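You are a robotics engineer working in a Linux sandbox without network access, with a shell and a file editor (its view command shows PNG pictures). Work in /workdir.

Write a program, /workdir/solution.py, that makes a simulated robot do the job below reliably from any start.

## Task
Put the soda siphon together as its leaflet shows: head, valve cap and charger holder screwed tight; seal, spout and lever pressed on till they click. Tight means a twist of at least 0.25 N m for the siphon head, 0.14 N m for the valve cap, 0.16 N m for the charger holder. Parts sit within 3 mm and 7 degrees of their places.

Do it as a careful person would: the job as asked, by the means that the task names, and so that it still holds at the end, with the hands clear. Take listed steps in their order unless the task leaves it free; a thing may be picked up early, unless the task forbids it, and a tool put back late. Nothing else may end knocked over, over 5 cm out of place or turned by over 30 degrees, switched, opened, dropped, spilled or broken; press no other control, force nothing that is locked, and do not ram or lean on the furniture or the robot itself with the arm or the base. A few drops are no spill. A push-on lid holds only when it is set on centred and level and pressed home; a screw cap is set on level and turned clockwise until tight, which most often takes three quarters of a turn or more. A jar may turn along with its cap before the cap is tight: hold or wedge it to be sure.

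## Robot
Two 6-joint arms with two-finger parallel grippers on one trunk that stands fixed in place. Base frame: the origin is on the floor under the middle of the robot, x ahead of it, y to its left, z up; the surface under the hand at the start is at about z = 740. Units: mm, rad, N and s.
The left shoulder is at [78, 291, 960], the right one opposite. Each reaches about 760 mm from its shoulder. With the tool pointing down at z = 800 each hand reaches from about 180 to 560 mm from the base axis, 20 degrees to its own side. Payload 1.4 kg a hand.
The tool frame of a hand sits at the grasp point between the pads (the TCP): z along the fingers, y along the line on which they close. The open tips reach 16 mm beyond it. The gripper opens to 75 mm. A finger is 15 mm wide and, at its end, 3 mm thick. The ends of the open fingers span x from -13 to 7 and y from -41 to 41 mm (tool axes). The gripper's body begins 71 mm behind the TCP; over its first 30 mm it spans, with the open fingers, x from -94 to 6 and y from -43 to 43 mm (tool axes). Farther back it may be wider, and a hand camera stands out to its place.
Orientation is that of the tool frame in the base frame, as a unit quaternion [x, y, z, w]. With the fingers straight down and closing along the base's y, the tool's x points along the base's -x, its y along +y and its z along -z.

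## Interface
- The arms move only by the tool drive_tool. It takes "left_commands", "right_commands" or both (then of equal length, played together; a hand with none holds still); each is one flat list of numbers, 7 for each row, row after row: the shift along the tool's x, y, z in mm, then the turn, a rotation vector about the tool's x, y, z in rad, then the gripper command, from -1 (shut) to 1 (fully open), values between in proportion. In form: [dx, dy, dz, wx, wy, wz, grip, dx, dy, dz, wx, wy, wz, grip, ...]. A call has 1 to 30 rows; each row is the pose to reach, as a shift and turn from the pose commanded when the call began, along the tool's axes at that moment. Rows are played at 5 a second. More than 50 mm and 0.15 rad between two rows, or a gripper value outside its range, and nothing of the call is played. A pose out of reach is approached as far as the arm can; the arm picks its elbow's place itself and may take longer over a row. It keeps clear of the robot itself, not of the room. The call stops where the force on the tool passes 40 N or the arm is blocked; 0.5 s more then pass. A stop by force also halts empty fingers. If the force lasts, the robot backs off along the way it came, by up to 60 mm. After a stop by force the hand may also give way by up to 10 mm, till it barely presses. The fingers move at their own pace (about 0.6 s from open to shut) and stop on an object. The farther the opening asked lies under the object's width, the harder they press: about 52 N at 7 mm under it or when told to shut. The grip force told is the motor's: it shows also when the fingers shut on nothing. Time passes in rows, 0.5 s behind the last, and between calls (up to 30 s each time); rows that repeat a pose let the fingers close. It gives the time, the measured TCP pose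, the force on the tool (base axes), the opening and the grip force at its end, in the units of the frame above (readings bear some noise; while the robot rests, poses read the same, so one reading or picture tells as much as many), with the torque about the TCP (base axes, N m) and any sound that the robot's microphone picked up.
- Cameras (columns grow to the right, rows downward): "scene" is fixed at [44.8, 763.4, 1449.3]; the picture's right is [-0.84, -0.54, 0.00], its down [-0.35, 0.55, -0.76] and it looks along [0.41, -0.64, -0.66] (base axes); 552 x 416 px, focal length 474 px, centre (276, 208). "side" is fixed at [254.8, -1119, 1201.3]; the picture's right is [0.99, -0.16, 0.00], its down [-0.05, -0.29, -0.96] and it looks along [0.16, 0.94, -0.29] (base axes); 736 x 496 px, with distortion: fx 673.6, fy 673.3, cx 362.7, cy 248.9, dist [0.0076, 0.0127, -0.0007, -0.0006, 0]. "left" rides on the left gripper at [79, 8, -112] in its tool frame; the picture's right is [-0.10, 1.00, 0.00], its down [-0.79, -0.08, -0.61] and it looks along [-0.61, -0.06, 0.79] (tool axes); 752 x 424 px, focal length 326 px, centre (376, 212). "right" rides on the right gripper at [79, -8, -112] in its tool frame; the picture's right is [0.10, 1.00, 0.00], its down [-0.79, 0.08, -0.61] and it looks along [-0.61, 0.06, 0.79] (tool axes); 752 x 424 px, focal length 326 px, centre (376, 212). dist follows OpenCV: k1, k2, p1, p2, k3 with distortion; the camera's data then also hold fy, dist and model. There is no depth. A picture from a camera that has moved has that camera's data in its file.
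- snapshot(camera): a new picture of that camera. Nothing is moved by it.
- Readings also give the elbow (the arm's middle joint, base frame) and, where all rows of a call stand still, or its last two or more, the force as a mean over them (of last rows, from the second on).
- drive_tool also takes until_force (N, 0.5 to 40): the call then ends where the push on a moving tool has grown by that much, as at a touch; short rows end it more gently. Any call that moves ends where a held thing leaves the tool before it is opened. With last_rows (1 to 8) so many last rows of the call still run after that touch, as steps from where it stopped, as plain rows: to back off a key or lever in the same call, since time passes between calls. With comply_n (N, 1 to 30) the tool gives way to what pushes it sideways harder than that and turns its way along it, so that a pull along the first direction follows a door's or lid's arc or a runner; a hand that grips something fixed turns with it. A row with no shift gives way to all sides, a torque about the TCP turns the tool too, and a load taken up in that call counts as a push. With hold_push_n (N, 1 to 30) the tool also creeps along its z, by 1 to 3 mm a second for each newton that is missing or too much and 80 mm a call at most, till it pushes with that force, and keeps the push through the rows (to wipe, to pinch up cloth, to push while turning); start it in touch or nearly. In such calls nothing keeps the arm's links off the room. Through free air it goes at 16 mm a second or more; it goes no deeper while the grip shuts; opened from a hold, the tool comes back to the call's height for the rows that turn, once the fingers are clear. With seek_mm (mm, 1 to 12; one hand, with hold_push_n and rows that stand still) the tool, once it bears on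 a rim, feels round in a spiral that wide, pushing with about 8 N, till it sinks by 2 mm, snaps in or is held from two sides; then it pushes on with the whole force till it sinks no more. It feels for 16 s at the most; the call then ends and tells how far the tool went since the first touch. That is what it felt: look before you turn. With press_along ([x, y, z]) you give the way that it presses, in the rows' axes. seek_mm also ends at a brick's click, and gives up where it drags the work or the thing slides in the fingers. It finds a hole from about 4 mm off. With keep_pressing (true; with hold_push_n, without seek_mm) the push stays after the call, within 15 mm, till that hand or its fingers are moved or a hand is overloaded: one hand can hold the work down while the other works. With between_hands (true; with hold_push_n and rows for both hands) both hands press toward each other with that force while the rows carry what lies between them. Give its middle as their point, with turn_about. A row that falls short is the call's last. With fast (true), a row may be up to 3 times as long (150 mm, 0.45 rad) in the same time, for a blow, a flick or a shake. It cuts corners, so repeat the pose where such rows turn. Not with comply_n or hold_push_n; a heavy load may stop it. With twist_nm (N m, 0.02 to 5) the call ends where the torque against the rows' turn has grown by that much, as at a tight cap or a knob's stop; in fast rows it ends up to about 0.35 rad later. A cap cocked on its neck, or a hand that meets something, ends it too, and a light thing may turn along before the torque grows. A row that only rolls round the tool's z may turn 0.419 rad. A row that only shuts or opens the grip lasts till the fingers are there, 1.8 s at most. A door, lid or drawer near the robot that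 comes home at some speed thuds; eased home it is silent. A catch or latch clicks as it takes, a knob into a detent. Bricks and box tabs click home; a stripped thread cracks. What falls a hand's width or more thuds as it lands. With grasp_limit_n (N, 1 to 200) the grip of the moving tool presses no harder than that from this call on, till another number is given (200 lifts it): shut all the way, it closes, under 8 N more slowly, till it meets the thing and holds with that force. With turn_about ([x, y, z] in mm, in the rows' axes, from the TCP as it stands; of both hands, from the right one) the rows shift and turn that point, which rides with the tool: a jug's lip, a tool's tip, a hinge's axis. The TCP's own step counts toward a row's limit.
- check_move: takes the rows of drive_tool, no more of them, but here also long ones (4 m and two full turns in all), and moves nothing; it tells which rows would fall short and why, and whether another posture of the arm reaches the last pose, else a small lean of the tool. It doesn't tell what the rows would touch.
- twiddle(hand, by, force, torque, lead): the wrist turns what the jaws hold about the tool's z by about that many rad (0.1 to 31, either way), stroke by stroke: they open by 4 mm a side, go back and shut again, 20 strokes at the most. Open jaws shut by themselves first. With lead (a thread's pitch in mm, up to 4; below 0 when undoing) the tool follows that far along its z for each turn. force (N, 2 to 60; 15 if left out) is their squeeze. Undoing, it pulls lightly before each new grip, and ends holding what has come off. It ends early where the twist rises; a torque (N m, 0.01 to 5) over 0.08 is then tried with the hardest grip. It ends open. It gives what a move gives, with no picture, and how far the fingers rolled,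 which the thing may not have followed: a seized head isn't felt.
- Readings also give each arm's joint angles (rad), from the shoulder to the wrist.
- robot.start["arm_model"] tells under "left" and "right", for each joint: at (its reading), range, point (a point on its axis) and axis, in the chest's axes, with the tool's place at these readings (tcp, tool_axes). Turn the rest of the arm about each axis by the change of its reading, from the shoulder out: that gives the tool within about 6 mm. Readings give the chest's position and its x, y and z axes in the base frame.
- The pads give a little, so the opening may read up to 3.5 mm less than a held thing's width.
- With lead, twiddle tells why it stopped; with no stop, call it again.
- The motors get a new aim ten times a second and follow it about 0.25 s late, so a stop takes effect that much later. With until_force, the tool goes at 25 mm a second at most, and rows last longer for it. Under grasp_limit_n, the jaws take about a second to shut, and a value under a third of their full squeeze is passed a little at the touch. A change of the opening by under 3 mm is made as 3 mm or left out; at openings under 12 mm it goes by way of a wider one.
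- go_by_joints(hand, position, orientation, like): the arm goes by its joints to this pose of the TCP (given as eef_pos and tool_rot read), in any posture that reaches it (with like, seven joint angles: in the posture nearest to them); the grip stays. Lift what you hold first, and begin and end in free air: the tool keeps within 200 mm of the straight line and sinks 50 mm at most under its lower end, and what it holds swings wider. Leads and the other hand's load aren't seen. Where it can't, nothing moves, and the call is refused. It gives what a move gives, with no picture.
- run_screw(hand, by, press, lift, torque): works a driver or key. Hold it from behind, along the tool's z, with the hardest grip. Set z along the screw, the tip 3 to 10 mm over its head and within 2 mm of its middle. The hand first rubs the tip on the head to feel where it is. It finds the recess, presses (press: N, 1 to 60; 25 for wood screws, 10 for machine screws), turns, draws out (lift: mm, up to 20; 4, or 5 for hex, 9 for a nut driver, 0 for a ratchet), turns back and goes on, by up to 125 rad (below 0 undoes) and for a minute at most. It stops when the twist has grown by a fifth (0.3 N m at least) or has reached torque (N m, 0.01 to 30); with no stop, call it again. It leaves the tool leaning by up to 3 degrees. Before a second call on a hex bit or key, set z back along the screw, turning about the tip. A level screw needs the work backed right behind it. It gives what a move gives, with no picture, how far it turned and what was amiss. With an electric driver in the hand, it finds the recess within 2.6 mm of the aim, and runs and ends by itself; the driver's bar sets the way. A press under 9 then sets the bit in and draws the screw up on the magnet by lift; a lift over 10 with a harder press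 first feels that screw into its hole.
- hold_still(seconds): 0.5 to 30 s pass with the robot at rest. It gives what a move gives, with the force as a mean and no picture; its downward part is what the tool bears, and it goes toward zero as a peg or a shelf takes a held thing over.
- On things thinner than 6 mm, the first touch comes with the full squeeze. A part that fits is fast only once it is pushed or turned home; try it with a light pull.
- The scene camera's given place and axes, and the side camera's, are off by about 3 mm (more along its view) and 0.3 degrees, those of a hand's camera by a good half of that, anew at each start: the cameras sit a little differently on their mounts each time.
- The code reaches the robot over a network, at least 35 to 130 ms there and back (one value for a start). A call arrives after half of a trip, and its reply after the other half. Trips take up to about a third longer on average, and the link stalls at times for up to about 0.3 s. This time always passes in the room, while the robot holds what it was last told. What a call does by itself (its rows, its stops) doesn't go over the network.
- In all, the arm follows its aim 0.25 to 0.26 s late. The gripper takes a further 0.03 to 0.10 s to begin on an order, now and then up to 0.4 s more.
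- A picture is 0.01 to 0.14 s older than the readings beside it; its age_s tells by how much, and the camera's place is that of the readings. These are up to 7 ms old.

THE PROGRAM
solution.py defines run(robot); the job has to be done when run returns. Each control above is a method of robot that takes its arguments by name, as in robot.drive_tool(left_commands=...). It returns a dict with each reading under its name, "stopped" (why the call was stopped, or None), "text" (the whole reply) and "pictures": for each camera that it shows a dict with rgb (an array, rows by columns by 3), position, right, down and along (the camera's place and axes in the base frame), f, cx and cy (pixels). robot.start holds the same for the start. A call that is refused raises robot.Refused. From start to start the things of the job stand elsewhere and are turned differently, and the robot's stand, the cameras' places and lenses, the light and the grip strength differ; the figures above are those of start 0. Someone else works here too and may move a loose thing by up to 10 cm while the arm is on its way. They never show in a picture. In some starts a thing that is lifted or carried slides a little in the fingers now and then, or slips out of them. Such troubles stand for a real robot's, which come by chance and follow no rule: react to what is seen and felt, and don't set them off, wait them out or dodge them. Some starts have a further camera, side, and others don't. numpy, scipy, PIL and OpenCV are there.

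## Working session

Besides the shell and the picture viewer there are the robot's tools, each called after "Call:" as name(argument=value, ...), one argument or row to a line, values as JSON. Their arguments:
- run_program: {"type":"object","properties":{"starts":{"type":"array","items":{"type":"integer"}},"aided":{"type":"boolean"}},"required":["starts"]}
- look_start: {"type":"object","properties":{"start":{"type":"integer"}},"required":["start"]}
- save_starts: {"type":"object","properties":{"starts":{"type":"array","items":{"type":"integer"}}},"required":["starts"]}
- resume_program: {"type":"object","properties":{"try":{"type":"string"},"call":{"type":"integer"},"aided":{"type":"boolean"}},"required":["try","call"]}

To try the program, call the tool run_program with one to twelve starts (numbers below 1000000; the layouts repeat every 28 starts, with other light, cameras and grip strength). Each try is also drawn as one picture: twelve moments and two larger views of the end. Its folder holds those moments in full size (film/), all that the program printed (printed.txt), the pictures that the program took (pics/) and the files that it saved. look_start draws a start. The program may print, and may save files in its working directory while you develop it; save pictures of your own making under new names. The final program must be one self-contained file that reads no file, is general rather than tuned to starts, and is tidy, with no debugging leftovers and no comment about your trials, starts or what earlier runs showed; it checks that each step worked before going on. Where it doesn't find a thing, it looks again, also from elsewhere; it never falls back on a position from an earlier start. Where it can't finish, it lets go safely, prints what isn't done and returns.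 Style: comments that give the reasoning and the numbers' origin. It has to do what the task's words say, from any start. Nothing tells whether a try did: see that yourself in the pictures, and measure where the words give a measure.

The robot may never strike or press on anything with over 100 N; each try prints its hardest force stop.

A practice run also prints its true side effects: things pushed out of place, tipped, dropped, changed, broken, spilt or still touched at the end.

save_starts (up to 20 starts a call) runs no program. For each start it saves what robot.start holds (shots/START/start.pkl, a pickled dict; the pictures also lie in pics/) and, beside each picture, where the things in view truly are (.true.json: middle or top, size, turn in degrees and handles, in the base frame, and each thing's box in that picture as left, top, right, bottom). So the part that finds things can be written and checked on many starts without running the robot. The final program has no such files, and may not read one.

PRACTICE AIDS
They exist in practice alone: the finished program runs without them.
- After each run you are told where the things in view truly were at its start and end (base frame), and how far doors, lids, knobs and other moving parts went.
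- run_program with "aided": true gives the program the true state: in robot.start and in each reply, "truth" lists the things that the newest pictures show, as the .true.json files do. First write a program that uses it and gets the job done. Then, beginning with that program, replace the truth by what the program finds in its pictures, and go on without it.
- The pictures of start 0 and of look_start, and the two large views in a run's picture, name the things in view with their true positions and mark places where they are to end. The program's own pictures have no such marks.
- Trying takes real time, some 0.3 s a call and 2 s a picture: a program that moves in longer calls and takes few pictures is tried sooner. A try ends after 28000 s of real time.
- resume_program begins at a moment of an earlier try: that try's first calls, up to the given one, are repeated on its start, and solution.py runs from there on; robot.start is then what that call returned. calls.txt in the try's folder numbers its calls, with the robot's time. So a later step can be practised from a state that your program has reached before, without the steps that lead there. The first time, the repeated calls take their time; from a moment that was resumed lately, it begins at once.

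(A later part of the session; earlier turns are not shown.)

```bash
cd /workdir; cat src/f_sight.py src/d_belief.py
```

```text
# ---------------------------------------------------------------------------
# Finding things on the table and following them
# ---------------------------------------------------------------------------

# The colour that leads to each thing (None: any small patch of edges). Things are sought in this order,
# the unmistakable ones first, so that they are accounted for when the plain ones are sought.
CUES = {"head": GREEN, "collar": BLUE, "gasket": RED, "block": WOOD, "riser": YELLOW, "holder": GREEN,
        "bottle": None, "seal": ORANGE, "cap": BLACK, "lever": BLACK, "piston": BRASS, "sleeve": None,
        "charger": SLATE, "spout": None, "spring": None}
PLAIN = {"bottle", "sleeve", "charger", "spout", "spring"}
CELL = 10
PLACES = np.mgrid[150:801:CELL, -600:601:CELL].transpose(1, 2, 0)  # a grid over the table


def depth_within(mask):
    """How far each of the places lies inside a patch of them."""
    return CELL * (cv2.distanceTransform(np.uint8(mask), cv2.DIST_L2, 5) - 0.5)


def level_frame(name, T):
    """The base's axes at a thing's middle."""
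    return pose(apply(T, SHAPES[name].middle))


def resting_spread(name, T, mm, degrees):
    """The spread of a thing that may have slid and turned on the table."""
    flat = abs(T[2, 2]) > 0.99
    A = adjoint(inv(T) @ level_frame(name, T))
    return A @ np.diag(sigmas((mm, mm, 0.05 if flat else 0.25), (*[0.05 if flat else 0.5] * 2, degrees)) ** 2) @ A.T


class Sight(Belief):
    def __init__(self):
        super().__init__()
        self.opening = dict.fromkeys(SIDE, OPEN)
        self.whites = {hand: [] for hand in SIDE}
        self.strayed = set(CUES)  # things that haven't been found yet, or weren't where they should be
        self.support = {}  # how well the pictures bore out each find
        # For each of the places: how far it is from the table's edge, and whether nothing unknown lies on it.
        self.inland, self.vacant = np.full(PLACES.shape[:2], 99, np.float32), None

    def placed(self):
        return [name for name in self.things() if self.root(name) not in self.strayed and name not in self.strayed]

    def bodies(self, *but):
        return ([(SHAPES[name], self.pose(name)) for name in self.placed() if name not in but]
                + [body for hand in SIDE if hand not in but for body in gripper(hand, self.pose(hand), self.opening[hand])])

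    def state(self):
        return {hand: (self.read[hand], self.q[hand], self.opening[hand]) for hand in SIDE}

    def restore(self, state):
        for hand, (T, q, self.opening[hand]) in state.items():
            self.note(hand, T, q)

    def develop(self, hand, data):
        """A picture with the state of the arms it was taken in."""
        picture = Picture(data, self.pose(hand + " eye"))
        picture.hand, picture.state = hand, self.state()
        uv = np.mgrid[4:picture.size[0]:12, 4:picture.size[1]:12].reshape(2, -1).T
        # The table is the bright, nearly grey surface within reach.
        rgb, far = picture.smooth[uv[:, 1], uv[:, 0]], np.linalg.norm(picture.on_plane(uv, TABLE)[:, :2], axis=1)
        grey = rgb[(far < 720) & (rgb.min(axis=1) > 0.7 * rgb.max(axis=1)) & (rgb.max(axis=1) > 100)]
        if len(grey) > 150 or not self.whites[hand]:
            self.whites[hand].append(np.median(grey if len(grey) else rgb, axis=0))
        picture.balance(np.median(self.whites[hand], axis=0))
        return picture

    def recall(self, picture):
        """Goes back to the moment of a picture; gives the name of its camera."""
        self.restore(picture.state)
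        picture.T = self.pose(picture.hand + " eye")
        return picture.hand + " eye"

    def see_fingers(self, picture):
        """Learns how the camera sits on its hand."""
        for side in (-1, 1):
            eye, hand = self.recall(picture), picture.hand
            T = self.pose(hand) @ shift(y=side * self.opening[hand] / 2)
            H = self.relative(hand, eye, T)
            fit = Fit(picture, FINGERTIPS[side], T, H @ self.P @ H.T, [])
            if fit.edges > 0.6:
                self.learn(H, fit.information / 4, fit.pull / 4)

    def unsettle(self, name, share=1.0):
        """Admits that a thing may have moved a little: slid or swung between the pads, or slid on the table."""
        root = self.root(name)
        if root in SIDE:
            self.loosen(name, share * sigmas((1, 0.15, 1), (0.8, 2, 0.8)), self.pose(root) @ shift(z=10))
        else:
            self.loosen(root, share * sigmas((1, 1, 0), (0, 0, 1)), level_frame(root, self.pose(root)))

    def match(self, picture, name, slack=0.0):
        """Fits a thing to a picture, with so many mm more doubt than is known of."""
        T, H = self.pose(name), self.relative(name, self.recall(picture))
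        A = adjoint(pose(SHAPES[name].middle))
        spread = H @ self.P @ H.T + A @ np.diag(sigmas(slack, slack / 3) ** 2) @ A.T
        fit = Fit(picture, SHAPES[name], T, spread, self.bodies(name))
        fit.visible = fit.outline.shown > 0.25 or len(fit.outline) >= 30
        # In the hand's shadow a colour may be lost, and the edges alone have to convince.
        coloured = fit.colour > 0.2 or not fit.tinted or name in PLAIN
        fit.good = fit.edges > (0.5 if coloured else 0.68) and fit.visible and fit.off @ fit.off < 30
        return fit, H

    def see(self, picture, wanted, others=True):
        """Learns from the things in a picture. Tells of each in view whether it was where it should be.

        Plain things are easily mistaken, so they count only if they are wanted; those get a wider search too.
        """
        seen = {}
        for name in [name for name in CUES if name in self.placed() and (name in wanted or (others and name not in PLAIN))]:
            fit, H = self.match(picture, name)
            if name in wanted and fit.edges < 0.75 and fit.visible:
                wide, _ = self.match(picture, name, 4.0)
                if wide.good and wide.edges > fit.edges + 0.1:
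                    self.loosen(picture.hand, sigmas(3, 0.5))
                    self.unsettle(name, 3)
                    fit, H = self.match(picture, name)
            if fit.good and (name in wanted or self.parent[name] or fit.outline.shown > 0.5):
                self.learn(H, fit.information, fit.pull)
                seen[name] = True
            elif fit.outline.shown > 0.6 and len(fit.outline) >= 16:
                seen[name] = False
        return seen

    def unexplained(self, picture, mask, name, margin=0):
        """A mask at half size, less what lies out of reach, on other things or within a margin of them."""
        v, u = np.nonzero(mask[::2, ::2])
        x, y, _ = picture.on_plane(2 * np.c_[u, v], TABLE + 10).T
        # A tall thing at the end of the arms' reach hides the table some way beyond.
        u, v = (a[(x > 130) & (np.hypot(x - 60, np.abs(y) - 300) < 830) & (np.abs(y) < 720)] for a in (u, v))
        free = np.isinf(cast(self.bodies(name), picture.eye, picture.rays(2 * np.c_[u, v]))[0])
        masks = np.zeros((2, *mask[::2, ::2].shape), np.uint8)
        masks[free.astype(int), v, u] = 1
        return masks[1] & ~cv2.dilate(masks[0], np.ones((2 * margin + 1,) * 2))

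    def patches(self, picture, name):
        """The places of patches of a thing's colour and size on bare table, each with how far off it may be."""
        shape, cue, leads = SHAPES[name], CUES[name], []
        if name == "bottle":  # it mirrors the room, but is large enough to be tried everywhere
            places = PLACES[8::5, ::5].reshape(-1, 2)
            return [(at, 15) for at in places[picture.inside(picture.project(np.insert(places, 2, TABLE + 90, axis=1)))]]
        mask = self.unexplained(picture, picture.colours[cue] if cue else picture.steep, name)
        _, _, boxes, middles = cv2.connectedComponentsWithStats(cv2.dilate(mask, np.ones((2, 2), np.uint8)))
        for (left, top, width, height, area), uv in zip(boxes[1:], 2 * middles[1:] - 1):
            around = picture.bare[max(2 * top - 8, 0):2 * (top + height) + 6, max(2 * left - 8, 0):2 * (left + width) + 6]
            rim = np.r_[around[0], around[-1], around[:, 0], around[:, -1]].mean()
            at = picture.on_plane(uv[None], TABLE + min(shape.middle[2], 15))[0]
            across = 2 * math.hypot(width, height) * np.linalg.norm(at - picture.eye) / picture.focus
            if area >= 7 and rim > 0.3 and 0.6 * shape.radius < across < 4.5 * shape.radius + 10:
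                leads.append((at[:2], 0.35 * shape.radius + 2))
        return leads

    def on_table(self, points, margin):
        return sample(self.inland, ((points[None, :, :2] - PLACES[0, 0]) / CELL)[..., ::-1])[0] > margin

    def clutter(self, picture, name):
        """Like patches, but the 15 places on the table that have the most edges which nothing accounts for."""
        sharp = picture.steep & (cv2.morphologyEx(picture.smooth[..., 1], cv2.MORPH_GRADIENT, np.ones((3, 3))) > 12)
        v, u = np.nonzero(self.unexplained(picture, sharp, name, 3))
        size = np.clip(SHAPES[name].radius, 15, 40)
        points = picture.on_plane(2 * np.c_[np.r_[u, 0], np.r_[v, 0]], TABLE + 5)
        cells, counts = np.unique(np.round(points[self.on_table(points, 15), :2] / size), axis=0, return_counts=True)
        return [(size * at, 0.45 * size) for at in cells[np.argsort(-counts)[:min(np.sum(counts > 4), 15)]]]

    def guesses(self, picture, name, leads):
        """The poses of a thing that one picture suggests."""
        self.recall(picture)
        shape, others = SHAPES[name], self.bodies(name)
        starts = [(9, self.pose(name), 5)] if self.parent.get(name, name) is None else []  # it may not have moved
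        for (at, doubt), tilt in itertools.product(leads(picture, name), RESTS[name]):
            tried = []
            for degrees in [0] if name in ROUND and tilt % 180 == 0 else range(0, 360, 10 if shape.radius > 60 else 20):
                T = resting(name, tilt, *at, degrees)
                outline = Outline(picture, shape, T, others if shape.radius > 90 else [])
                if len(outline) >= 8 and outline.shown > 0.4:
                    reach = int(2 * doubt * picture.focus / np.linalg.norm(T[:3, 3] - picture.eye))
                    tried.append((sum(agreement(picture, outline, outline.uv, min(reach, 70))).max(), T, doubt))
            starts += sorted(tried, key=lambda entry: -entry[0])[:2 if tilt == RESTS[name][0] else 1]
        fits = [Fit(picture, shape, T, resting_spread(name, T, doubt, 7), others)
                for score, T, doubt in sorted(starts, key=lambda entry: -entry[0])[:20] if score > 0.2]
        fits = [fit for fit in fits if fit.outline.shown > 0.4]
        return [fit.T for fit in sorted(fits, key=lambda fit: -self.evidence(name, fit))[:2] if self.evidence(name, fit) > 0]

    def evidence(self, name, fit):
        """How much a fit speaks for (above zero) or against a thing being there.

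        A true fit finds 65 to 95 % of its edges, one on print or on another thing 50 to 65 %. It also has its
        colour and bare table beside it, though less surely: black and metal shine, and things stand close.
        """
        if len(fit.outline) < 8:
            return 0.0
        crowded = 0 if name == "bottle" else max(0.55 - fit.apart(), 0)
        tint = np.interp(fit.colour, (0, 0.25, 0.45, 1), (-0.4, -0.1, 0, 0.2)) if fit.tinted else 0
        return max(fit.edges - 0.55 - crowded / 2 + tint, -0.25) * fit.outline.shown

    def find(self, pictures, names=CUES, near=None):
        """Seeks strayed things in some pictures, or just near a spot in them, and keeps each one's best guess."""
        now = self.state()
        for name in [name for name in names if name in self.strayed and name not in self.parent.values()]:
            self.support[name], found, first = self.likeliest(name, pictures, near)
            if found is not None:
                self.add(name, None, found, resting_spread(name, found, 12, 4))
                self.strayed.remove(name)
                for picture in sorted(pictures, key=lambda picture: picture is not first):
                    self.see(picture, [name], False)
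        self.restore(now)

    def likeliest(self, name, pictures, near):
        """The evidence for the best guess at a thing's pose, that guess or None, and the picture it came from."""
        best, found, first = 0.1, None, None
        taken = cKDTree(np.vstack([apply(T, shape.skin) for shape, T in self.bodies()]))
        for leads, source in itertools.product((self.patches, self.clutter), pictures):
            if best > (1 if leads == self.patches else 0.4):
                break
            for T in self.guesses(source, name, leads):
                middle = apply(T, SHAPES[name].middle)
                if ((found is not None and np.abs(gap(T, found) / sigmas(3, 5)).max() < 1)
                        or (near is not None and math.dist(near[:2], middle[:2]) > 140)
                        or taken.query(middle)[0] < 8 or not self.on_table(middle[None], 0)):
                    continue
                spread, total = resting_spread(name, T, 3, 3) + self.spread(self.recall(source), None, T), 0
                for picture in pictures:
                    doubt = spread + self.spread(self.recall(picture), None, T)
                    total += self.evidence(name, Fit(picture, SHAPES[name], T, doubt, self.bodies()))
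                # A part is nearly always in its usual rest.
                total *= 1 if abs(T[2, 2] - math.cos(math.radians(RESTS[name][0]))) < 0.3 else 0.75
                if total > best:
                    best, found, first = total, T, source
        return best, found, first

    def find_siphon(self, pictures):
        """Finds the bottle with the parts on it up to 10 cm from its last place, turned any way: roughly, then closely."""
        now, last, found = self.state(), self.pose("bottle"), []
        parts = [name for name in self.things() if self.root(name) == "bottle"]
        siphon = Assembly([(SHAPES[name], inv(last) @ self.pose(name)) for name in parts])
        for T in [last, *(pose(aside) @ last for aside in 75 * spins(60)[:, :3, 0])]:
            for step, doubt in ((45, 25), (15, 6)):
                fits = np.array([[Fit(picture, siphon, start, self.spread(self.recall(picture), None, start)
                                      + resting_spread("bottle", start, doubt, 6), self.bodies()) for picture in pictures]
                                 for start in T @ spins(step if "head" in parts else 360)])
                scores = np.array([[fit.edges * fit.colour * fit.outline.shown for fit in row] for row in fits])
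                best = scores.sum(axis=1).argmax()
                T = fits[best, scores[best].argmax()].T
                T = resting("bottle", 0, *T[:2, 3], heading(T[:3, 0]))
            found.append((scores[best].max(), T))
            if found[-1][0] > 0.25:
                break
        score, T = max(found, key=lambda entry: entry[0])
        if score > 0.15:
            self.add("bottle", None, T, resting_spread("bottle", T, 5, 4))
            self.strayed.remove("bottle")
            for picture in pictures:
                self.see(picture, {"bottle", "head"} & set(parts))
        self.restore(now)

    def find_swing(self, name, pictures):
        """Finds which way a part points that is loose on its pin. A mere fit would be content with its socket."""
        start, swings, scores = self.local[name], np.arange(-48, 49, 6), []
        self.loosen(name, sigmas(0.1, (1.5, 1.5, 3)))
        for degrees in swings:
            self.local[name] = start @ turn("z", degrees)
            fits = [self.match(picture, name)[0] for picture in pictures]
            # Seen from the side, all swings look much alike, and their scores differ by 15 edge points by chance.
            scores.append(sum((fit.edges - 0.55) * len(fit.outline) for fit in fits) - 15 * (degrees != 0) - abs(degrees) / 8)
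        self.local[name] = start @ turn("z", swings[np.argmax(scores)])

    def find_spring(self, pictures):
        """Whether the spring shows in its tower, or on the tower's rim.

        Seen from above, the empty bore and the rim are black or brassy, with next to no blue in them. The coils
        are grey, and fill 40 % or more of the bore.
        """
        shares = []
        for radii, height in (((3.5, 4.5, 5.3), 61.3), ((8, 9, 10), 62)):
            points, grey = apply(self.pose("head"), np.vstack([r * spins(10)[:, :3, 0] for r in radii]) + height * UP), []
            for picture in pictures:
                self.recall(picture)
                uv, rays = picture.project(points), unit(points - picture.eye)
                free = cast(self.bodies("spring"), picture.eye, rays)[0] > np.linalg.norm(points - picture.eye, axis=1) - 1.5
                red, _, blue = (sample(picture.smooth, uv[None])[0] / picture.white).T
                grey.extend(((blue > 0.08) & (blue > 0.45 * red))[free & picture.inside(uv) & (rays[:, 2] < -0.42)])
            shares.append(sum(grey) / max(len(grey), 30))
        self.add("spring", "head", shift(z=62), np.diag(sigmas(1, 1) ** 2))
        fit = max((self.match(picture, "spring", 3)[0] for picture in pictures), key=lambda fit: fit.edges * fit.good)
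        on_rim = fit.good and fit.edges > 0.68 and not shares[0] > 0.25 > shares[1]
        self.local["spring"] = inv(self.pose("head")) @ fit.T if on_rim else shift(z=47.5)
        return on_rim or shares[0] > 0.25

    def find_leaflet(self, pictures):
        """Stands the leaflet where the pictures agree best on the print that it bears."""
        now, inks, best = self.state(), [], -np.inf
        for picture in pictures:
            self.recall(picture)
            uv = np.mgrid[0:picture.size[1]:4, 0:picture.size[0]:4][::-1]
            depth, _ = cast(self.bodies("leaflet"), picture.eye, picture.rays(uv.reshape(2, -1).T))
            hidden = cv2.dilate(np.uint8(np.isfinite(depth)).reshape(uv.shape[1:]), np.ones((5, 5)))
            hidden[[0, -1]] = hidden[:, [0, -1]] = 1  # what lies outside a picture has no vote
            fine, broad = (cv2.GaussianBlur(picture.smooth[..., 1], (0, 0), blur)[::4, ::4] for blur in (3, 8))
            inks.append(np.clip(20 * (broad - fine) / (broad + 30), -1, 1) * (hidden == 0))
        self.restore(now)
        # Each slanting plane is tried as a long strip, in which the sheet is the best run of 28 columns.
        up, along = np.mgrid[0:1:20j, -720:721:15]
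        for degrees, far in itertools.product(range(-60, 61, 2), range(450, 900, 8)):
            points = apply(turn("z", degrees), np.dstack([far + 134 * up, along, TABLE + 265 * up]))
            ink = np.array([sample(image, picture.project(points) / 4) for picture, image in zip(pictures, inks)])
            pairs = (ink.sum(axis=0) ** 2 - (ink ** 2).sum(axis=0)) / np.maximum(np.count_nonzero(ink, axis=0), 1)
            votes = np.convolve(pairs.sum(axis=0), np.ones(28), "same") * (np.abs(points[0, :, 1]) < 500)
            if votes.max() > best:
                best, T = votes.max(), turn("z", degrees) @ shift(far, along[0, votes.argmax()] - 7, TABLE)
        self.add("leaflet", None, T, np.zeros((6, 6)))

    def find_table(self, pictures):
        """Takes the table for the hull of the largest pale patch. The floor is red, but for its thin joints."""
        now, votes = self.state(), np.zeros(PLACES.shape[:2])
        for picture in pictures:
            self.recall(picture)
            uv = picture.project(np.insert(PLACES, 2, TABLE, axis=2))
            free = np.isinf(cast(self.bodies(), picture.eye, picture.rays(uv.reshape(-1, 2)))[0]).reshape(votes.shape)
            votes += (free & picture.inside(uv)) * (sample(picture.pale.astype(np.float32), uv) - 0.5)
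        self.restore(now)
        pale, other = (cv2.morphologyEx(np.uint8(mask), cv2.MORPH_OPEN, np.ones((3, 3))) for mask in (votes > 0, votes < 0))
        _, labels, sizes, _ = cv2.connectedComponentsWithStats(pale)
        hull = cv2.convexHull(cv2.findNonZero(np.uint8(labels == 1 + sizes[1:, -1].argmax())))
        table = cv2.fillConvexPoly(np.zeros_like(pale), hull, 1)
        self.inland, self.vacant = depth_within(table), table > other


# ---------------------------------------------------------------------------
# What is known: one Kalman filter over the errors of both arms and the poses of all things
# ---------------------------------------------------------------------------

def sigmas(mm, degrees):
    """Six standard deviations of a twist, from one or three each for shift and turn."""
    return np.r_[np.broadcast_to(mm, 3), np.radians(np.broadcast_to(degrees, 3))]


# What error_terms leaves unexplained: about a millimetre, alike in postures within half a radian.
DRIFT, DRIFT_SPAN = sigmas(0.9, 0.2), 0.8


class Belief:
    """A tree of frames. Each hangs on a parent (None is the table) and has six error states, a twist in itself.

    Every picture ties a camera to the things it shows, so the arms' errors are learnt as the job goes
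    on, and the pose of a held part against its seat ends up far better known than either alone.
    """

    def __init__(self):
        self.parent, self.local, self.index = {}, {}, {}
        self.read, self.q, self.terms, self.errors = {}, {}, {}, {}
        self.P = np.zeros((0, 0))
        for hand in SIDE:
            count = error_terms(hand, JOINT_LOW).shape[1]
            self.errors[hand] = np.zeros(count)
            self.errors[hand][SAG_TERMS] = 2
            self.reserve(hand + " arm", np.eye(count))
            self.add(hand, hand + " arm", pose(), np.diag(DRIFT ** 2))
            self.add(hand + " eye", hand, camera_mount(hand), np.diag(sigmas(1.7, 0.2) ** 2))

    def reserve(self, name, spread):
        if name not in self.index:
            self.index[name] = slice(len(self.P), len(self.P) + len(spread))
            self.P = np.pad(self.P, (0, len(spread)))
        own = self.index[name]
        self.P[own, :] = self.P[:, own] = 0
        self.P[own, own] = spread

    def add(self, name, parent, local, spread):
        self.parent[name], self.local[name] = parent, local
        self.reserve(name, spread)

    @contextlib.contextmanager
    def supposing(self, name, T):
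        """Has a thing stand at another pose for a while, to reckon with."""
        start, self.local[name] = self.local[name], inv(self.pose(self.parent[name])) @ T
        try:
            yield
        finally:
            self.local[name] = start

    def things(self):
        return [name for name in self.parent if name in SHAPES]

    def root(self, name):
        """The hand that carries a thing, or the lowest thing of its stack."""
        while name not in SIDE and self.parent[name]:
            name = self.parent[name]
        return name

    def note(self, hand, T, q):
        """Takes in a reading of an arm."""
        if hand in self.q:
            keep, own = math.exp(-np.linalg.norm(q - self.q[hand]) / DRIFT_SPAN), self.index[hand]
            self.local[hand] = blend(pose(), self.local[hand], keep)
            self.P[own, :] *= keep
            self.P[:, own] *= keep
            self.P[own, own] += np.diag(DRIFT ** 2) * (1 - keep ** 2)
        self.read[hand], self.q[hand], self.terms[hand] = T, q, error_terms(hand, q)

    def corrected(self, hand, T, terms):
        shift_, turn_ = np.split(terms @ self.errors[hand], 2)
        return nudge(T, np.r_[shift_ + np.cross(turn_, T[:3, 3]), turn_])

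    def reading_for(self, hand, goal):
        """What the arm will read when its tool truly is at the goal."""
        T = goal
        for _ in range(3):
            true = self.corrected(hand, T, error_terms(hand, joints(hand, T))) @ self.local[hand]
            T = nudge(T, gap(true, goal))
        return T

    def posture(self, hand, T):
        """Nearly the joint angles for one true pose or many: only the two largest kinds of error are allowed for."""
        errors = self.errors[hand]
        return joints(hand, pose(-errors[6:9] * SHOULDER_ERROR[:3]) @ T) - errors[:6] * OFFSETS

    def pose(self, name):
        if name is None:
            return pose()
        if name.endswith(" arm"):
            hand = name.split()[0]
            return self.corrected(hand, self.read[hand], self.terms[hand])
        return self.pose(self.parent[name]) @ self.local[name]

    def jacobian(self, name):
        """From the error states to the frame's twist about the base origin."""
        J = np.zeros((6, len(self.P)))
        while name and not name.endswith(" arm"):
            J[:, self.index[name]] = adjoint(self.pose(name))
            name = self.parent[name]
        if name:
            J[:, self.index[name]] = self.terms[name.split()[0]]
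        return J

    def relative(self, name, other, frame=None):
        """From the error states to a frame's twist against another, told in the given frame or its own."""
        return adjoint(inv(self.pose(name) if frame is None else frame)) @ (self.jacobian(name) - self.jacobian(other))

    def spread(self, name, other, frame=None):
        H = self.relative(name, other, frame)
        return H @ self.P @ H.T

    def learn(self, H, information, pull):
        """Takes in a measurement of H times the errors, given as its information matrix and vector."""
        PH = self.P @ H.T
        gain = PH @ np.linalg.inv(np.eye(len(H)) + information @ H @ PH)
        self.P -= gain @ information @ PH.T
        self.P = (self.P + self.P.T) / 2
        change = gain @ pull
        for name in self.parent:
            self.local[name] = moved(self.local[name], change[self.index[name]])
        for hand in SIDE:
            self.errors[hand] += change[self.index[hand + " arm"]]

    def loosen(self, name, noise, frame=None):
        """Admits that a frame may have moved, by six sigmas told in the given frame or its own."""
        A = np.eye(6) if frame is None else adjoint(inv(self.pose(name)) @ frame)
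        self.P[self.index[name], self.index[name]] += A @ np.diag(noise ** 2) @ A.T

    def hang(self, name, parent, T, frame, kept, noise):
        """Hangs a thing on a new parent at pose T. Its errors along the kept axes of a frame stay, the others end."""
        rows = adjoint(inv(T) @ frame) @ np.diag(kept) @ self.relative(name, parent, frame)
        own, across = self.index[name], rows @ self.P
        itself = across @ rows.T
        self.P[own, :], self.P[:, own] = across, across.T
        self.P[own, own] = itself
        self.parent[name], self.local[name] = parent, inv(self.pose(parent)) @ T
        self.loosen(name, noise, frame)
```

```bash
cd /workdir; cat tools/fake.py tools/t_dry.py tools/tight.py; cat src/z_debug.py; ls runs | tail -30; ls runs/049_start2941 | head -30
```

```text
# a kinematic stand-in for planning tests: perfect arms, things where the truth says
exec(open('/workdir/tools/lib.py').read())
from truth import truth
def world(s,cls=None):
    class F(cls or Job):
        def is_table(self,spot,r): return True
    self=F.__new__(F); Sight.__init__(self); self.grip=dict.fromkeys(SIDE,OPEN); self.floor=TABLE; self.held=dict.fromkeys(SIDE); self.album=[]; self.setbacks=0; self.chance=np.random.default_rng(0); self.clicked=False; self.seated=set(); self.presumed=set(); self.set_on=set(); self.done=[]; self.strayed=set()
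    for h in SIDE: T=aimed(h,*PARKED); self.note(h,T,joints(h,T))
    t=truth(s); self.vacant=PLACES[...,0]>200
    for m in list(SH)+['block','leaflet']:
        tt=t.get(SH.get(m,{'block':'draining block'}.get(m,m)))
        if not tt: continue
        x,y=tt['centre'][:2]; a=tt['yaw']; tilt=RESTS[m][0]
        if m=='leaflet': self.add(m,None,shift(x,y,TABLE)@turn('z',a+90)@shift(x=-67),np.zeros((6,6))); continue
        if m=='spout': tilt,a=-92,a+177
        if m=='lever': tilt=-90
        if m in('sleeve','charger') and tt['tilt']>45: tilt=RESTS[m][1]
        self.add(m,None,resting(m,tilt,x,y,a),np.zeros((6,6)))
    return self
def load(cp,cls=None):
    import glob
    run,tag=cp.split('/'); n,d=pickle.load(open(sorted(glob.glob(f'/workdir/runs/{run}*/cp_{tag}.pkl'))[0],'rb'))
    self=world(0,cls); self.__dict__.update(d); self.vacant=d.get('top',self.vacant); self.held={h:g and Hold(**g) for h,g in self.held.items()}; return self
def why(w,name):
    rooms,kinds=w.rooms(),families(name)
    here,seat=OnTable(w,rooms,name,w.pose(name),kinds),OnSeat(w,rooms,name,w.seat(name),kinds)
    print(name,len(kinds),'families')
    for r,h in enumerate(SIDE):
        for k,f in enumerate(kinds):
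            if np.isfinite(here.rough[r,k]+seat.rough[r,k]): print(h,k,f.hold.frame[:3,3],'lean',round(angle(f.poses[0][:3,2],-UP)),'c',round(f.cost,1),'low',seat.low[seat.starts[k]].round(1),'rough',here.rough[r,k].round(1),seat.rough[r,k].round(1),'best',round(here.best(h,k)[0],1),round(seat.best(h,k)[0],1))
def replies(run):
    import glob
    f=open(glob.glob(f'/workdir/runs/{run}*/calls.pkl')[0],'rb'); out={}
    try:
        while True: n,k,kw,r=pickle.load(f); out[n]=r
    except EOFError: return out
def picture(w,run,n):
    "the picture of call n, developed by the belief w"
    import glob
    d=glob.glob(f'/workdir/runs/{run}*')[0]; R=replies(run); w.take(R[max(k for k in R if k<n)]); hand=pickle.load(open(f'{d}/o{n:04d}.pkl','rb'))[0]
    return w.develop(hand,dict(rgb=np.array(Image.open(f'{d}/r{n:04d}.png').convert('RGB')),f=326.2,cx=376,cy=212))
def draw(w,pic,names=None,k=1):
    w.recall(pic); im=cv2.resize(pic.rgb,None,fx=k,fy=k,interpolation=cv2.INTER_CUBIC)
    for m in names or w.things():
        for u in Outline(pic,SHAPES[m],w.pose(m),w.bodies(m)).uv*k+(k-1)/2: cv2.circle(im,(int(u[0]*16),int(u[1]*16)),10,(255,0,255),-1,cv2.LINE_AA,4)
    return im[::-1,::-1]
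def verbose(w):
    m0=w.match
    def match(p,name,slack=0.):
        f,H=m0(p,name,slack); print('  match',p.hand,name,slack,'n',len(f.outline),'shown %.2f edges %.2f col %.2f off2 %.1f'%(f.outline.shown,f.edges,f.colour,f.off@f.off),f.good,gap(w.pose(name),f.T)*(1,1,1,57,57,57)); return f,H
    w.match=match
def staged(s,upto,spot=None):
    "layout s with the bottle moved and all parts before upto fitted"
    w=world(s); r=w.rooms(); k=families('bottle'); here=OnTable(w,r,'bottle',w.pose('bottle'),k)
    for spot in [spot] if spot else itertools.islice(w.free_spots('bottle'),4):
        if transfer(here,OnTable(w,r,'bottle',shift(*spot,TABLE),k)): w.local['bottle']=shift(*spot,TABLE); break
    for m in SEATS:
        if m==upto: break
        w.add(m,SEATS[m].parent,SEATS[m].T,np.zeros((6,6))); w.seated.add(m); w.done.append(m)
    return w
# dry run of the whole job with perfect arms and no pictures: finds exceptions, missing plans and routes
exec(open('/workdir/tools/fake.py').read())
import traceback
EDGE={0:230,1:280,2:280,4:320,5:220,6:270,7:310,9:270,10:270,11:370,12:270,15:220,16:220,17:220}
class Fake:
    class Refused(Exception): pass
    def __init__(s,w): s.w=w; s.T={h:w.read[h] for h in SIDE}; s.g=dict.fromkeys(SIDE,75.); s.t=0; s.n=0; s.width=0; s.turned=0; s.catch=0; s.cmd=dict(s.T); s.push=False
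    def drive_tool(s,**kw):
        h='left' if 'left_commands' in kw else 'right'; rows=np.reshape(kw[h+'_commands'],(-1,7)); s.n+=1; s.t+=len(rows)/5+.7; stop=None; text=''
        assert len(rows)<=30; P=[pose()]+[pose(r[:3],rot(r[3:6])) for r in rows]
        for a,b in zip(P,P[1:]):
            d=gap(a,b)
            if np.linalg.norm(d[:3])>50 or np.linalg.norm(d[3:])>.15: raise s.Refused(f'row too long {d}')
        if not(s.w.force[h].any() or s.push): 
            for p in P:
                if leeway(joints(h,s.T[h]@p))<-.05: print('   beyond limits',joints(h,s.T[h]@p)); break
        if not s.push: s.T[h]=s.T[h]@P[-1]
        want=(rows[-1,6]+1)*37.5; s.g[h]=want if want>1 else s.width-1
        if 'twist_nm' in kw:
            s.turned+=1
            if s.turned%7==0: stop='twist'
        r=dict(stopped=stop,text=text,time_s=s.t,heard='snap' if s.push and s.w.force[h][2]<-15 else '')
        for k in SIDE:
            r.update({k+'_eef_pos':s.T[k][:3,3],k+'_tool_rot':Rotation.from_matrix(s.T[k][:3,:3]).as_quat(),k+'_joint angles':np.insert(joints(k,s.T[k]),2,0),k+'_gripper_width':s.g[k],k+'_ft_force':np.zeros(3),k+'_ft_torque':np.array([0,0,.7])})
        return r
class Dry(Job):
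    def look(s,hands,*wanted): s.robot.n+=len(hands); return dict.fromkeys(wanted,True)
    def snap(s,h): s.robot.n+=1
    def see(s,p,wanted,others=True): return dict.fromkeys(wanted,True)
    def squeeze(s,name,hand,width,force): s.robot.width=width; super().squeeze(name,hand,width,force)
    def bear(s,h,f):
        s.robot.push=True; r=super().bear(h,f); s.robot.push=False; return r
    def lower(s,name,goal,aside):
        s.robot.catch+=1
        if s.robot.catch<=CATCH: super().lower(name,SEATS[name].entry,aside); return False
        s.robot.catch=0; return super().lower(name,goal,aside)
    def pick(s,m,g): s.out.append(f'{m[:3]} {g.hand[0]}{g.cost:.1f}/{angle(g.T[:3,2],-UP):.0f}'); super().pick(m,g)
    def turn_siphon(s,d): s.out.append(f'turn{d}'); super().turn_siphon(d)
    def fetch(s,m):
        try: super().fetch(m)
        except Trouble as e:
            pickle.dump((0,{k:v for k,v in s.__dict__.items() if k not in('robot','last','chance','held')}),open(f'/tmp/fetch{n}{m}.pkl','wb')); raise
    def seek(s,m): s.strayed.discard(m)
    def draw_in(s,m): s.out.append('DRAW'); super().draw_in(m)
    def low_way(s,h,g,k):
        p=super().low_way(h,g,k); s.out.append('low '+(str([int((T@s.local['bottle'])[2,3]-TABLE) for T in p[::3]]).replace(' ','') if p else 'NONE')); return p
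    def recover(s): s.strayed.clear()
    def view(s,*a):
        v=super().view(*a)
        if not v: s.out.append('NOVIEW')
        return v
    def screw(s,m):
        s.robot.turned=0; super().screw(m)
    def tighten(s,h,mid,tq):
        for m in THREADS:
            if m in s.seated and m not in s.done: s.local[m]=s.local[m]@shift(z=-s.height(m))
        return super().tighten(h,mid,tq)
_route=Room.route
def route(s,a,b,m):
    try: return _route(s,a,b,m)
    except Trouble:
        print('   route',s.hand,[x.name for x in traceback.extract_stack()][-6:-2],a,b,'clear',round(s.clearance_at(a),1),round(s.clearance_at(b),1),'out',outreach(a).round(),outreach(b).round(),chain(s.hand,a)[0][:3,3],chain(s.hand,b)[0][:3,3])
        w=s.sight; pickle.dump((0,{k:v for k,v in w.__dict__.items() if k not in('robot','last','chance','held')}|dict(held=dict.fromkeys(SIDE),ab=(s.hand,a,b))),open(f'/tmp/route{n}.pkl','wb')); raise
Room.route=route
CATCH=int(sys.argv[1])
for n in map(int,sys.argv[2:]):
    w=world(n,Dry); t0=time.time(); w.out=[]; w.force={h:np.zeros(3) for h in SIDE}
    for h in SIDE: w.errors[h][:]=0
    near=min(w.pose(m)[0,3] for m in w.things()); w.vacant=PLACES[...,0]>EDGE.get(n,max(near-70,200)); w.robot=Fake(w); TRIES=3
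    try:
        w.attempt(w.move_bottle); w.out[-1:]=[f'{x}>{w.pose("bottle")[:2,3].round()}' for x in w.out[-1:]]
        for m in SEATS:
            w.clicked=False
            try:
                if m not in w.parent: raise Trouble('?')
                w.attempt(w.mount,m)
            except Trouble as e:
                w.out.append(m.upper()+' FAILED'); w.add(m,SEATS[m].parent,SEATS[m].T,np.zeros((6,6))); w.seated.add(m); w.done.append(m); w.held=dict.fromkeys(SIDE); w.strayed.clear()
        w.attempt(w.finish)
    except Exception: traceback.print_exc()
    print(n,' | '.join(w.out),f'cpu {time.time()-t0:.0f} robot {w.robot.t:.0f} calls {w.robot.n}',flush=True)
import re,sys,glob
for f in sorted(sum([glob.glob(f'/workdir/runs/{r}*/log.txt') for r in sys.argv[2:]],[])):
    L=open(f).read().split('\n'); out=[]; on=False; t=False; yaw0=None
    for l in L:
        if l.startswith('<< release '+sys.argv[1]): yaw0=re.findall(r"'head': \(\[([^\]]*)\].*, (-?[\d.]+)\)",l)
        if l.startswith('>> screw '+sys.argv[1]): on=True; out.append('|')
        elif on and l.startswith(('<< screw','!! screw')):
            on=False; y=re.findall(r"'head': \(\[([^\]]*)\].*, (-?[\d.]+)\)",l); out.append(f'yaw {float(y[0][1])-float(yaw0[0][1]):.0f}' if y and yaw0 else l[:30])
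        elif on:
            if 'twist_nm' in l: out.append(('r'+re.search(r'stopped in row (\d+)',l).group(1)+'/'+re.search(r' n(\d+)',l).group(1)) if 'stopped in row' in l else '.')
            if l.startswith('>> tighten'): t=True; M=[];F=[]
            elif l.startswith('<< tighten'): t=False; out.append(f"[{' '.join(f'{m*100:.0f}' for m in M[:-1])} F{F[1]:.0f}]{'T' if 'True,' in l or 'True)' in l or 'True_' in l else 'f'}")
            elif t and (m:=re.search(r'F \[(.*?)\] M \[(.*?)\]',l)): M.append(float(m.group(2).split(',')[2])); F.append(float(m.group(1).split(',')[2]))
    if out: print(f.split('/')[-2][-4:],''.join(o if o=='.' else ' '+o+' ' for o in out))


# ======================= development harness (not part of the final program) =======================
import pickle, time, base64, zlib, traceback
from PIL import Image
np.set_printoptions(precision=2, suppress=True, linewidth=220)
TRUE = {'bottle':'siphon bottle','collar':'neck collar','sleeve':'level sleeve','riser':'riser tube','gasket':'neck gasket','head':'siphon head','piston':'valve piston','spring':'valve spring','cap':'valve cap','spout':'siphon spout','seal':'inlet seal','charger':'gas charger','holder':'charger holder','lever':'siphon lever'}
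LOG = open('log.txt', 'w', buffering=1) if 'OFFLINE' not in globals() else None
CALLS = LOG and open('calls.pkl', 'wb')
def log(*a):
    if LOG: print(*a, file=LOG)

class Spy:
    def __init__(s, robot, n=0): s.r, s.n, s.start, s.Refused, s.truth = robot, n, robot.start, robot.Refused, {}
    def __getattr__(s, k):
        f = getattr(s.r, k)
        def call(**kw):
            s.n += 1; r = f(**kw)
            if r.get('time_s', 0) > 6000: raise SystemError('time cap')
            for t in r.get('truth') or []: s.truth[t['name']] = t
            if k != 'snapshot' and 'time_s' in r:
                h = kw.get('hand') or ('left' if 'left_commands' in kw else 'right'); c = kw.get(h + '_commands', [])
                pickle.dump((s.n, k, kw, {a: b for a, b in r.items() if a not in ('pictures', 'truth')}), CALLS); CALLS.flush()
                extra = [l for l in r['text'].split('\n') if l and not l.startswith(('left_', 'right_', 'time_s', 'chest', 'left joints allow', 'right joints allow'))]
                log(f"  #{s.n} {r['time_s']:.1f} {k[:5]} {h[0]} n{len(c)//7}", np.array(c[-7:]), {a: b for a, b in kw.items() if 'commands' not in a} or '', '->', r[h + '_eef_pos'], 'F', r[h + '_ft_force'], 'M', r[h + '_ft_torque'], 'w', r[h + '_gripper_width'], r[h + '_gripper_force'], extra or '')
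            return r
        return call

_see = Sight.see
def see(self, picture, names, others=True):
    before = {n: (self.pose(n), self.spread(n, self.recall(picture))) for n in self.things()}; T0 = picture.T
    seen = _see(self, picture, names, others)
    if LOG and others:
        n = getattr(picture, 'n', self.robot.n); self.recall(picture); im = cv2.resize(picture.rgb, None, fx=2, fy=2, interpolation=cv2.INTER_CUBIC)
        for name in self.things():
            o = Outline(picture, SHAPES[name], self.pose(name), self.bodies(name))
            for u in o.uv * 2 + 0.5: cv2.circle(im, (int(u[0] * 16), int(u[1] * 16)), 8, {True: (0, 255, 0), False: (255, 0, 255), None: (0, 200, 255)}[seen.get(name)], -1, cv2.LINE_AA, 4)
        Image.fromarray(picture.rgb).save(f'r{n:04d}.png'); Image.fromarray(im[::-1, ::-1]).save(f'o{n:04d}.jpg', quality=85)
        held = [m for m in self.things() if self.parent[m] in SIDE]
        log(f'  #{n} look {picture.hand[0]}', 'seen', ' '.join(m.upper() if m in names else m[:3] for m in seen if seen[m]), '| MISSED' * (not all(seen.values())), *[m.upper() if m in names else m[:3] for m in seen if not seen[m]],
            *[f'| {m} rel {offs(self, m)} sd {np.sqrt(np.diag(self.spread(m, SEATS[m].parent))) * (1, 1, 1, 57, 57, 57)}' for m in held if m in SEATS])
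        pickle.dump((picture.hand, picture.T, {m: self.pose(m) for m in self.things()}, {h: (self.pose(h), self.opening[h]) for h in SIDE}, seen, T0, before, np.median(self.whites[picture.hand], axis=0)), open(f'o{n:04d}.pkl', 'wb'))
    return seen
Sight.see = see
_snap = Arms.snap
def snap(self, hand):
    p = _snap(self, hand); p.n = self.robot.n; return p
Arms.snap = snap

def offs(self, m):
    D = inv(pose(self.seat(m)[:3, 3])) @ self.pose(m)
    return np.r_[D[:3, 3], np.degrees(D[:2, 2])]

def tr(self, *names):
    return {n: (t['centre'], t['foot_top_z'], t['tilt'], t['yaw']) for n in names if (t := self.robot.truth.get(TRUE[n]))}

def checkpoint(self, tag):
    d = {k: v for k, v in self.__dict__.items() if k not in ('robot', 'last', 'album', 'latest', 'chance')}
    d['held'] = {h: g and g.__dict__ for h, g in self.held.items()}
    pickle.dump((self.robot.n, d), open(f'cp_{tag}.pkl', 'wb')); log('CHECKPOINT', tag, self.robot.n)

def start(robot, cls):
    if 'RESUME' in globals():
        n, d = pickle.loads(zlib.decompress(base64.b64decode(RESUME[min(RESUME, key=lambda t: abs(t - robot.start['time_s']))]))); self = cls(Spy(robot, n)); self.__dict__.update(d); self.take(robot.start)
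        self.held = {h: g and Hold(**g) for h, g in self.held.items()}
        return self
    return cls(Spy(robot))

def brief(f):
    def run(robot):
        try: f(robot)
        except Exception as e:
            log(traceback.format_exc()); print('EXC', repr(e), [f'{x.name}:{x.lineno}' for x in traceback.extract_tb(e.__traceback__)][-4:])
    return run

_lower = Fitter.lower
def lower(self, name, goal, aside):
    o = offs(self, name); ok = _lower(self, name, goal, aside); log('PECK', name, ok, 'aim', np.array(aside)[:2], 'from', o, 'to', offs(self, name)); return ok
Fitter.lower = lower

def traced(cls, name, tag=False):
    f = getattr(cls, name)
    def g(self, *a, **k):
        if tag and LOG: checkpoint(self, f'{self.robot.n}_{name}_{a[0] if a else ""}')
        log('>>', name, *[x for x in a if isinstance(x, (str, int, float, np.integer))]); t = time.time()
        try: r = f(self, *a, **k)
        except Trouble as e: log('!!', name, e); raise
        if name in ('tighten', 'push', 'sits'): log('<<', name, r, self.clicked)
        if name in ('release', 'screw', 'press'): log('<<', name, a[0], offs(self, a[0]).round(1), 'yaw', round(heading((inv(self.seat(a[0])) @ self.pose(a[0]))[:3, 0]), 1), tr(self, a[0], 'head'))
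        return r
    setattr(cls, name, g)
for _n in 'draw_in watch survey inspect seek pick set_down carry sits turn_siphon tighten straighten push orient back_off recover release'.split(): traced(Job, _n)
for _n in 'mount insert screw press move_bottle'.split(): traced(Job, _n, True)
047_start2923
047_start2924
047_start2925
047_start2926
047_start2927
047_start2928
047_start2929
047_start2932
047_start2933
047_start2934
048_start2940
048_start2942
048_start2943
048_start2944
048_start2945
048_start2946
048_start2947
048_start2948
048_start2949
048_start2950
049_start2941
049_start2954
049_start2955
049_start2956
049_start2963
049_start2964
049_start2965
049_start2966
049_start2967
049_start2971
calls.pkl
calls.txt
cp_34_move_bottle_.pkl
cp_56_mount_collar.pkl
cp_66_mount_collar.pkl
cp_68_mount_collar.pkl
film
film.png
log.txt
o0004.jpg
o0004.pkl
o0006.jpg
o0006.pkl
o0008.jpg
o0008.pkl
o0011.jpg
o0011.pkl
o0014.jpg
o0014.pkl
o0017.jpg
o0017.pkl
o0020.jpg
o0020.pkl
o0022.jpg
o0022.pkl
o0024.jpg
o0024.pkl
o0027.jpg
o0027.pkl
o0030.jpg
```

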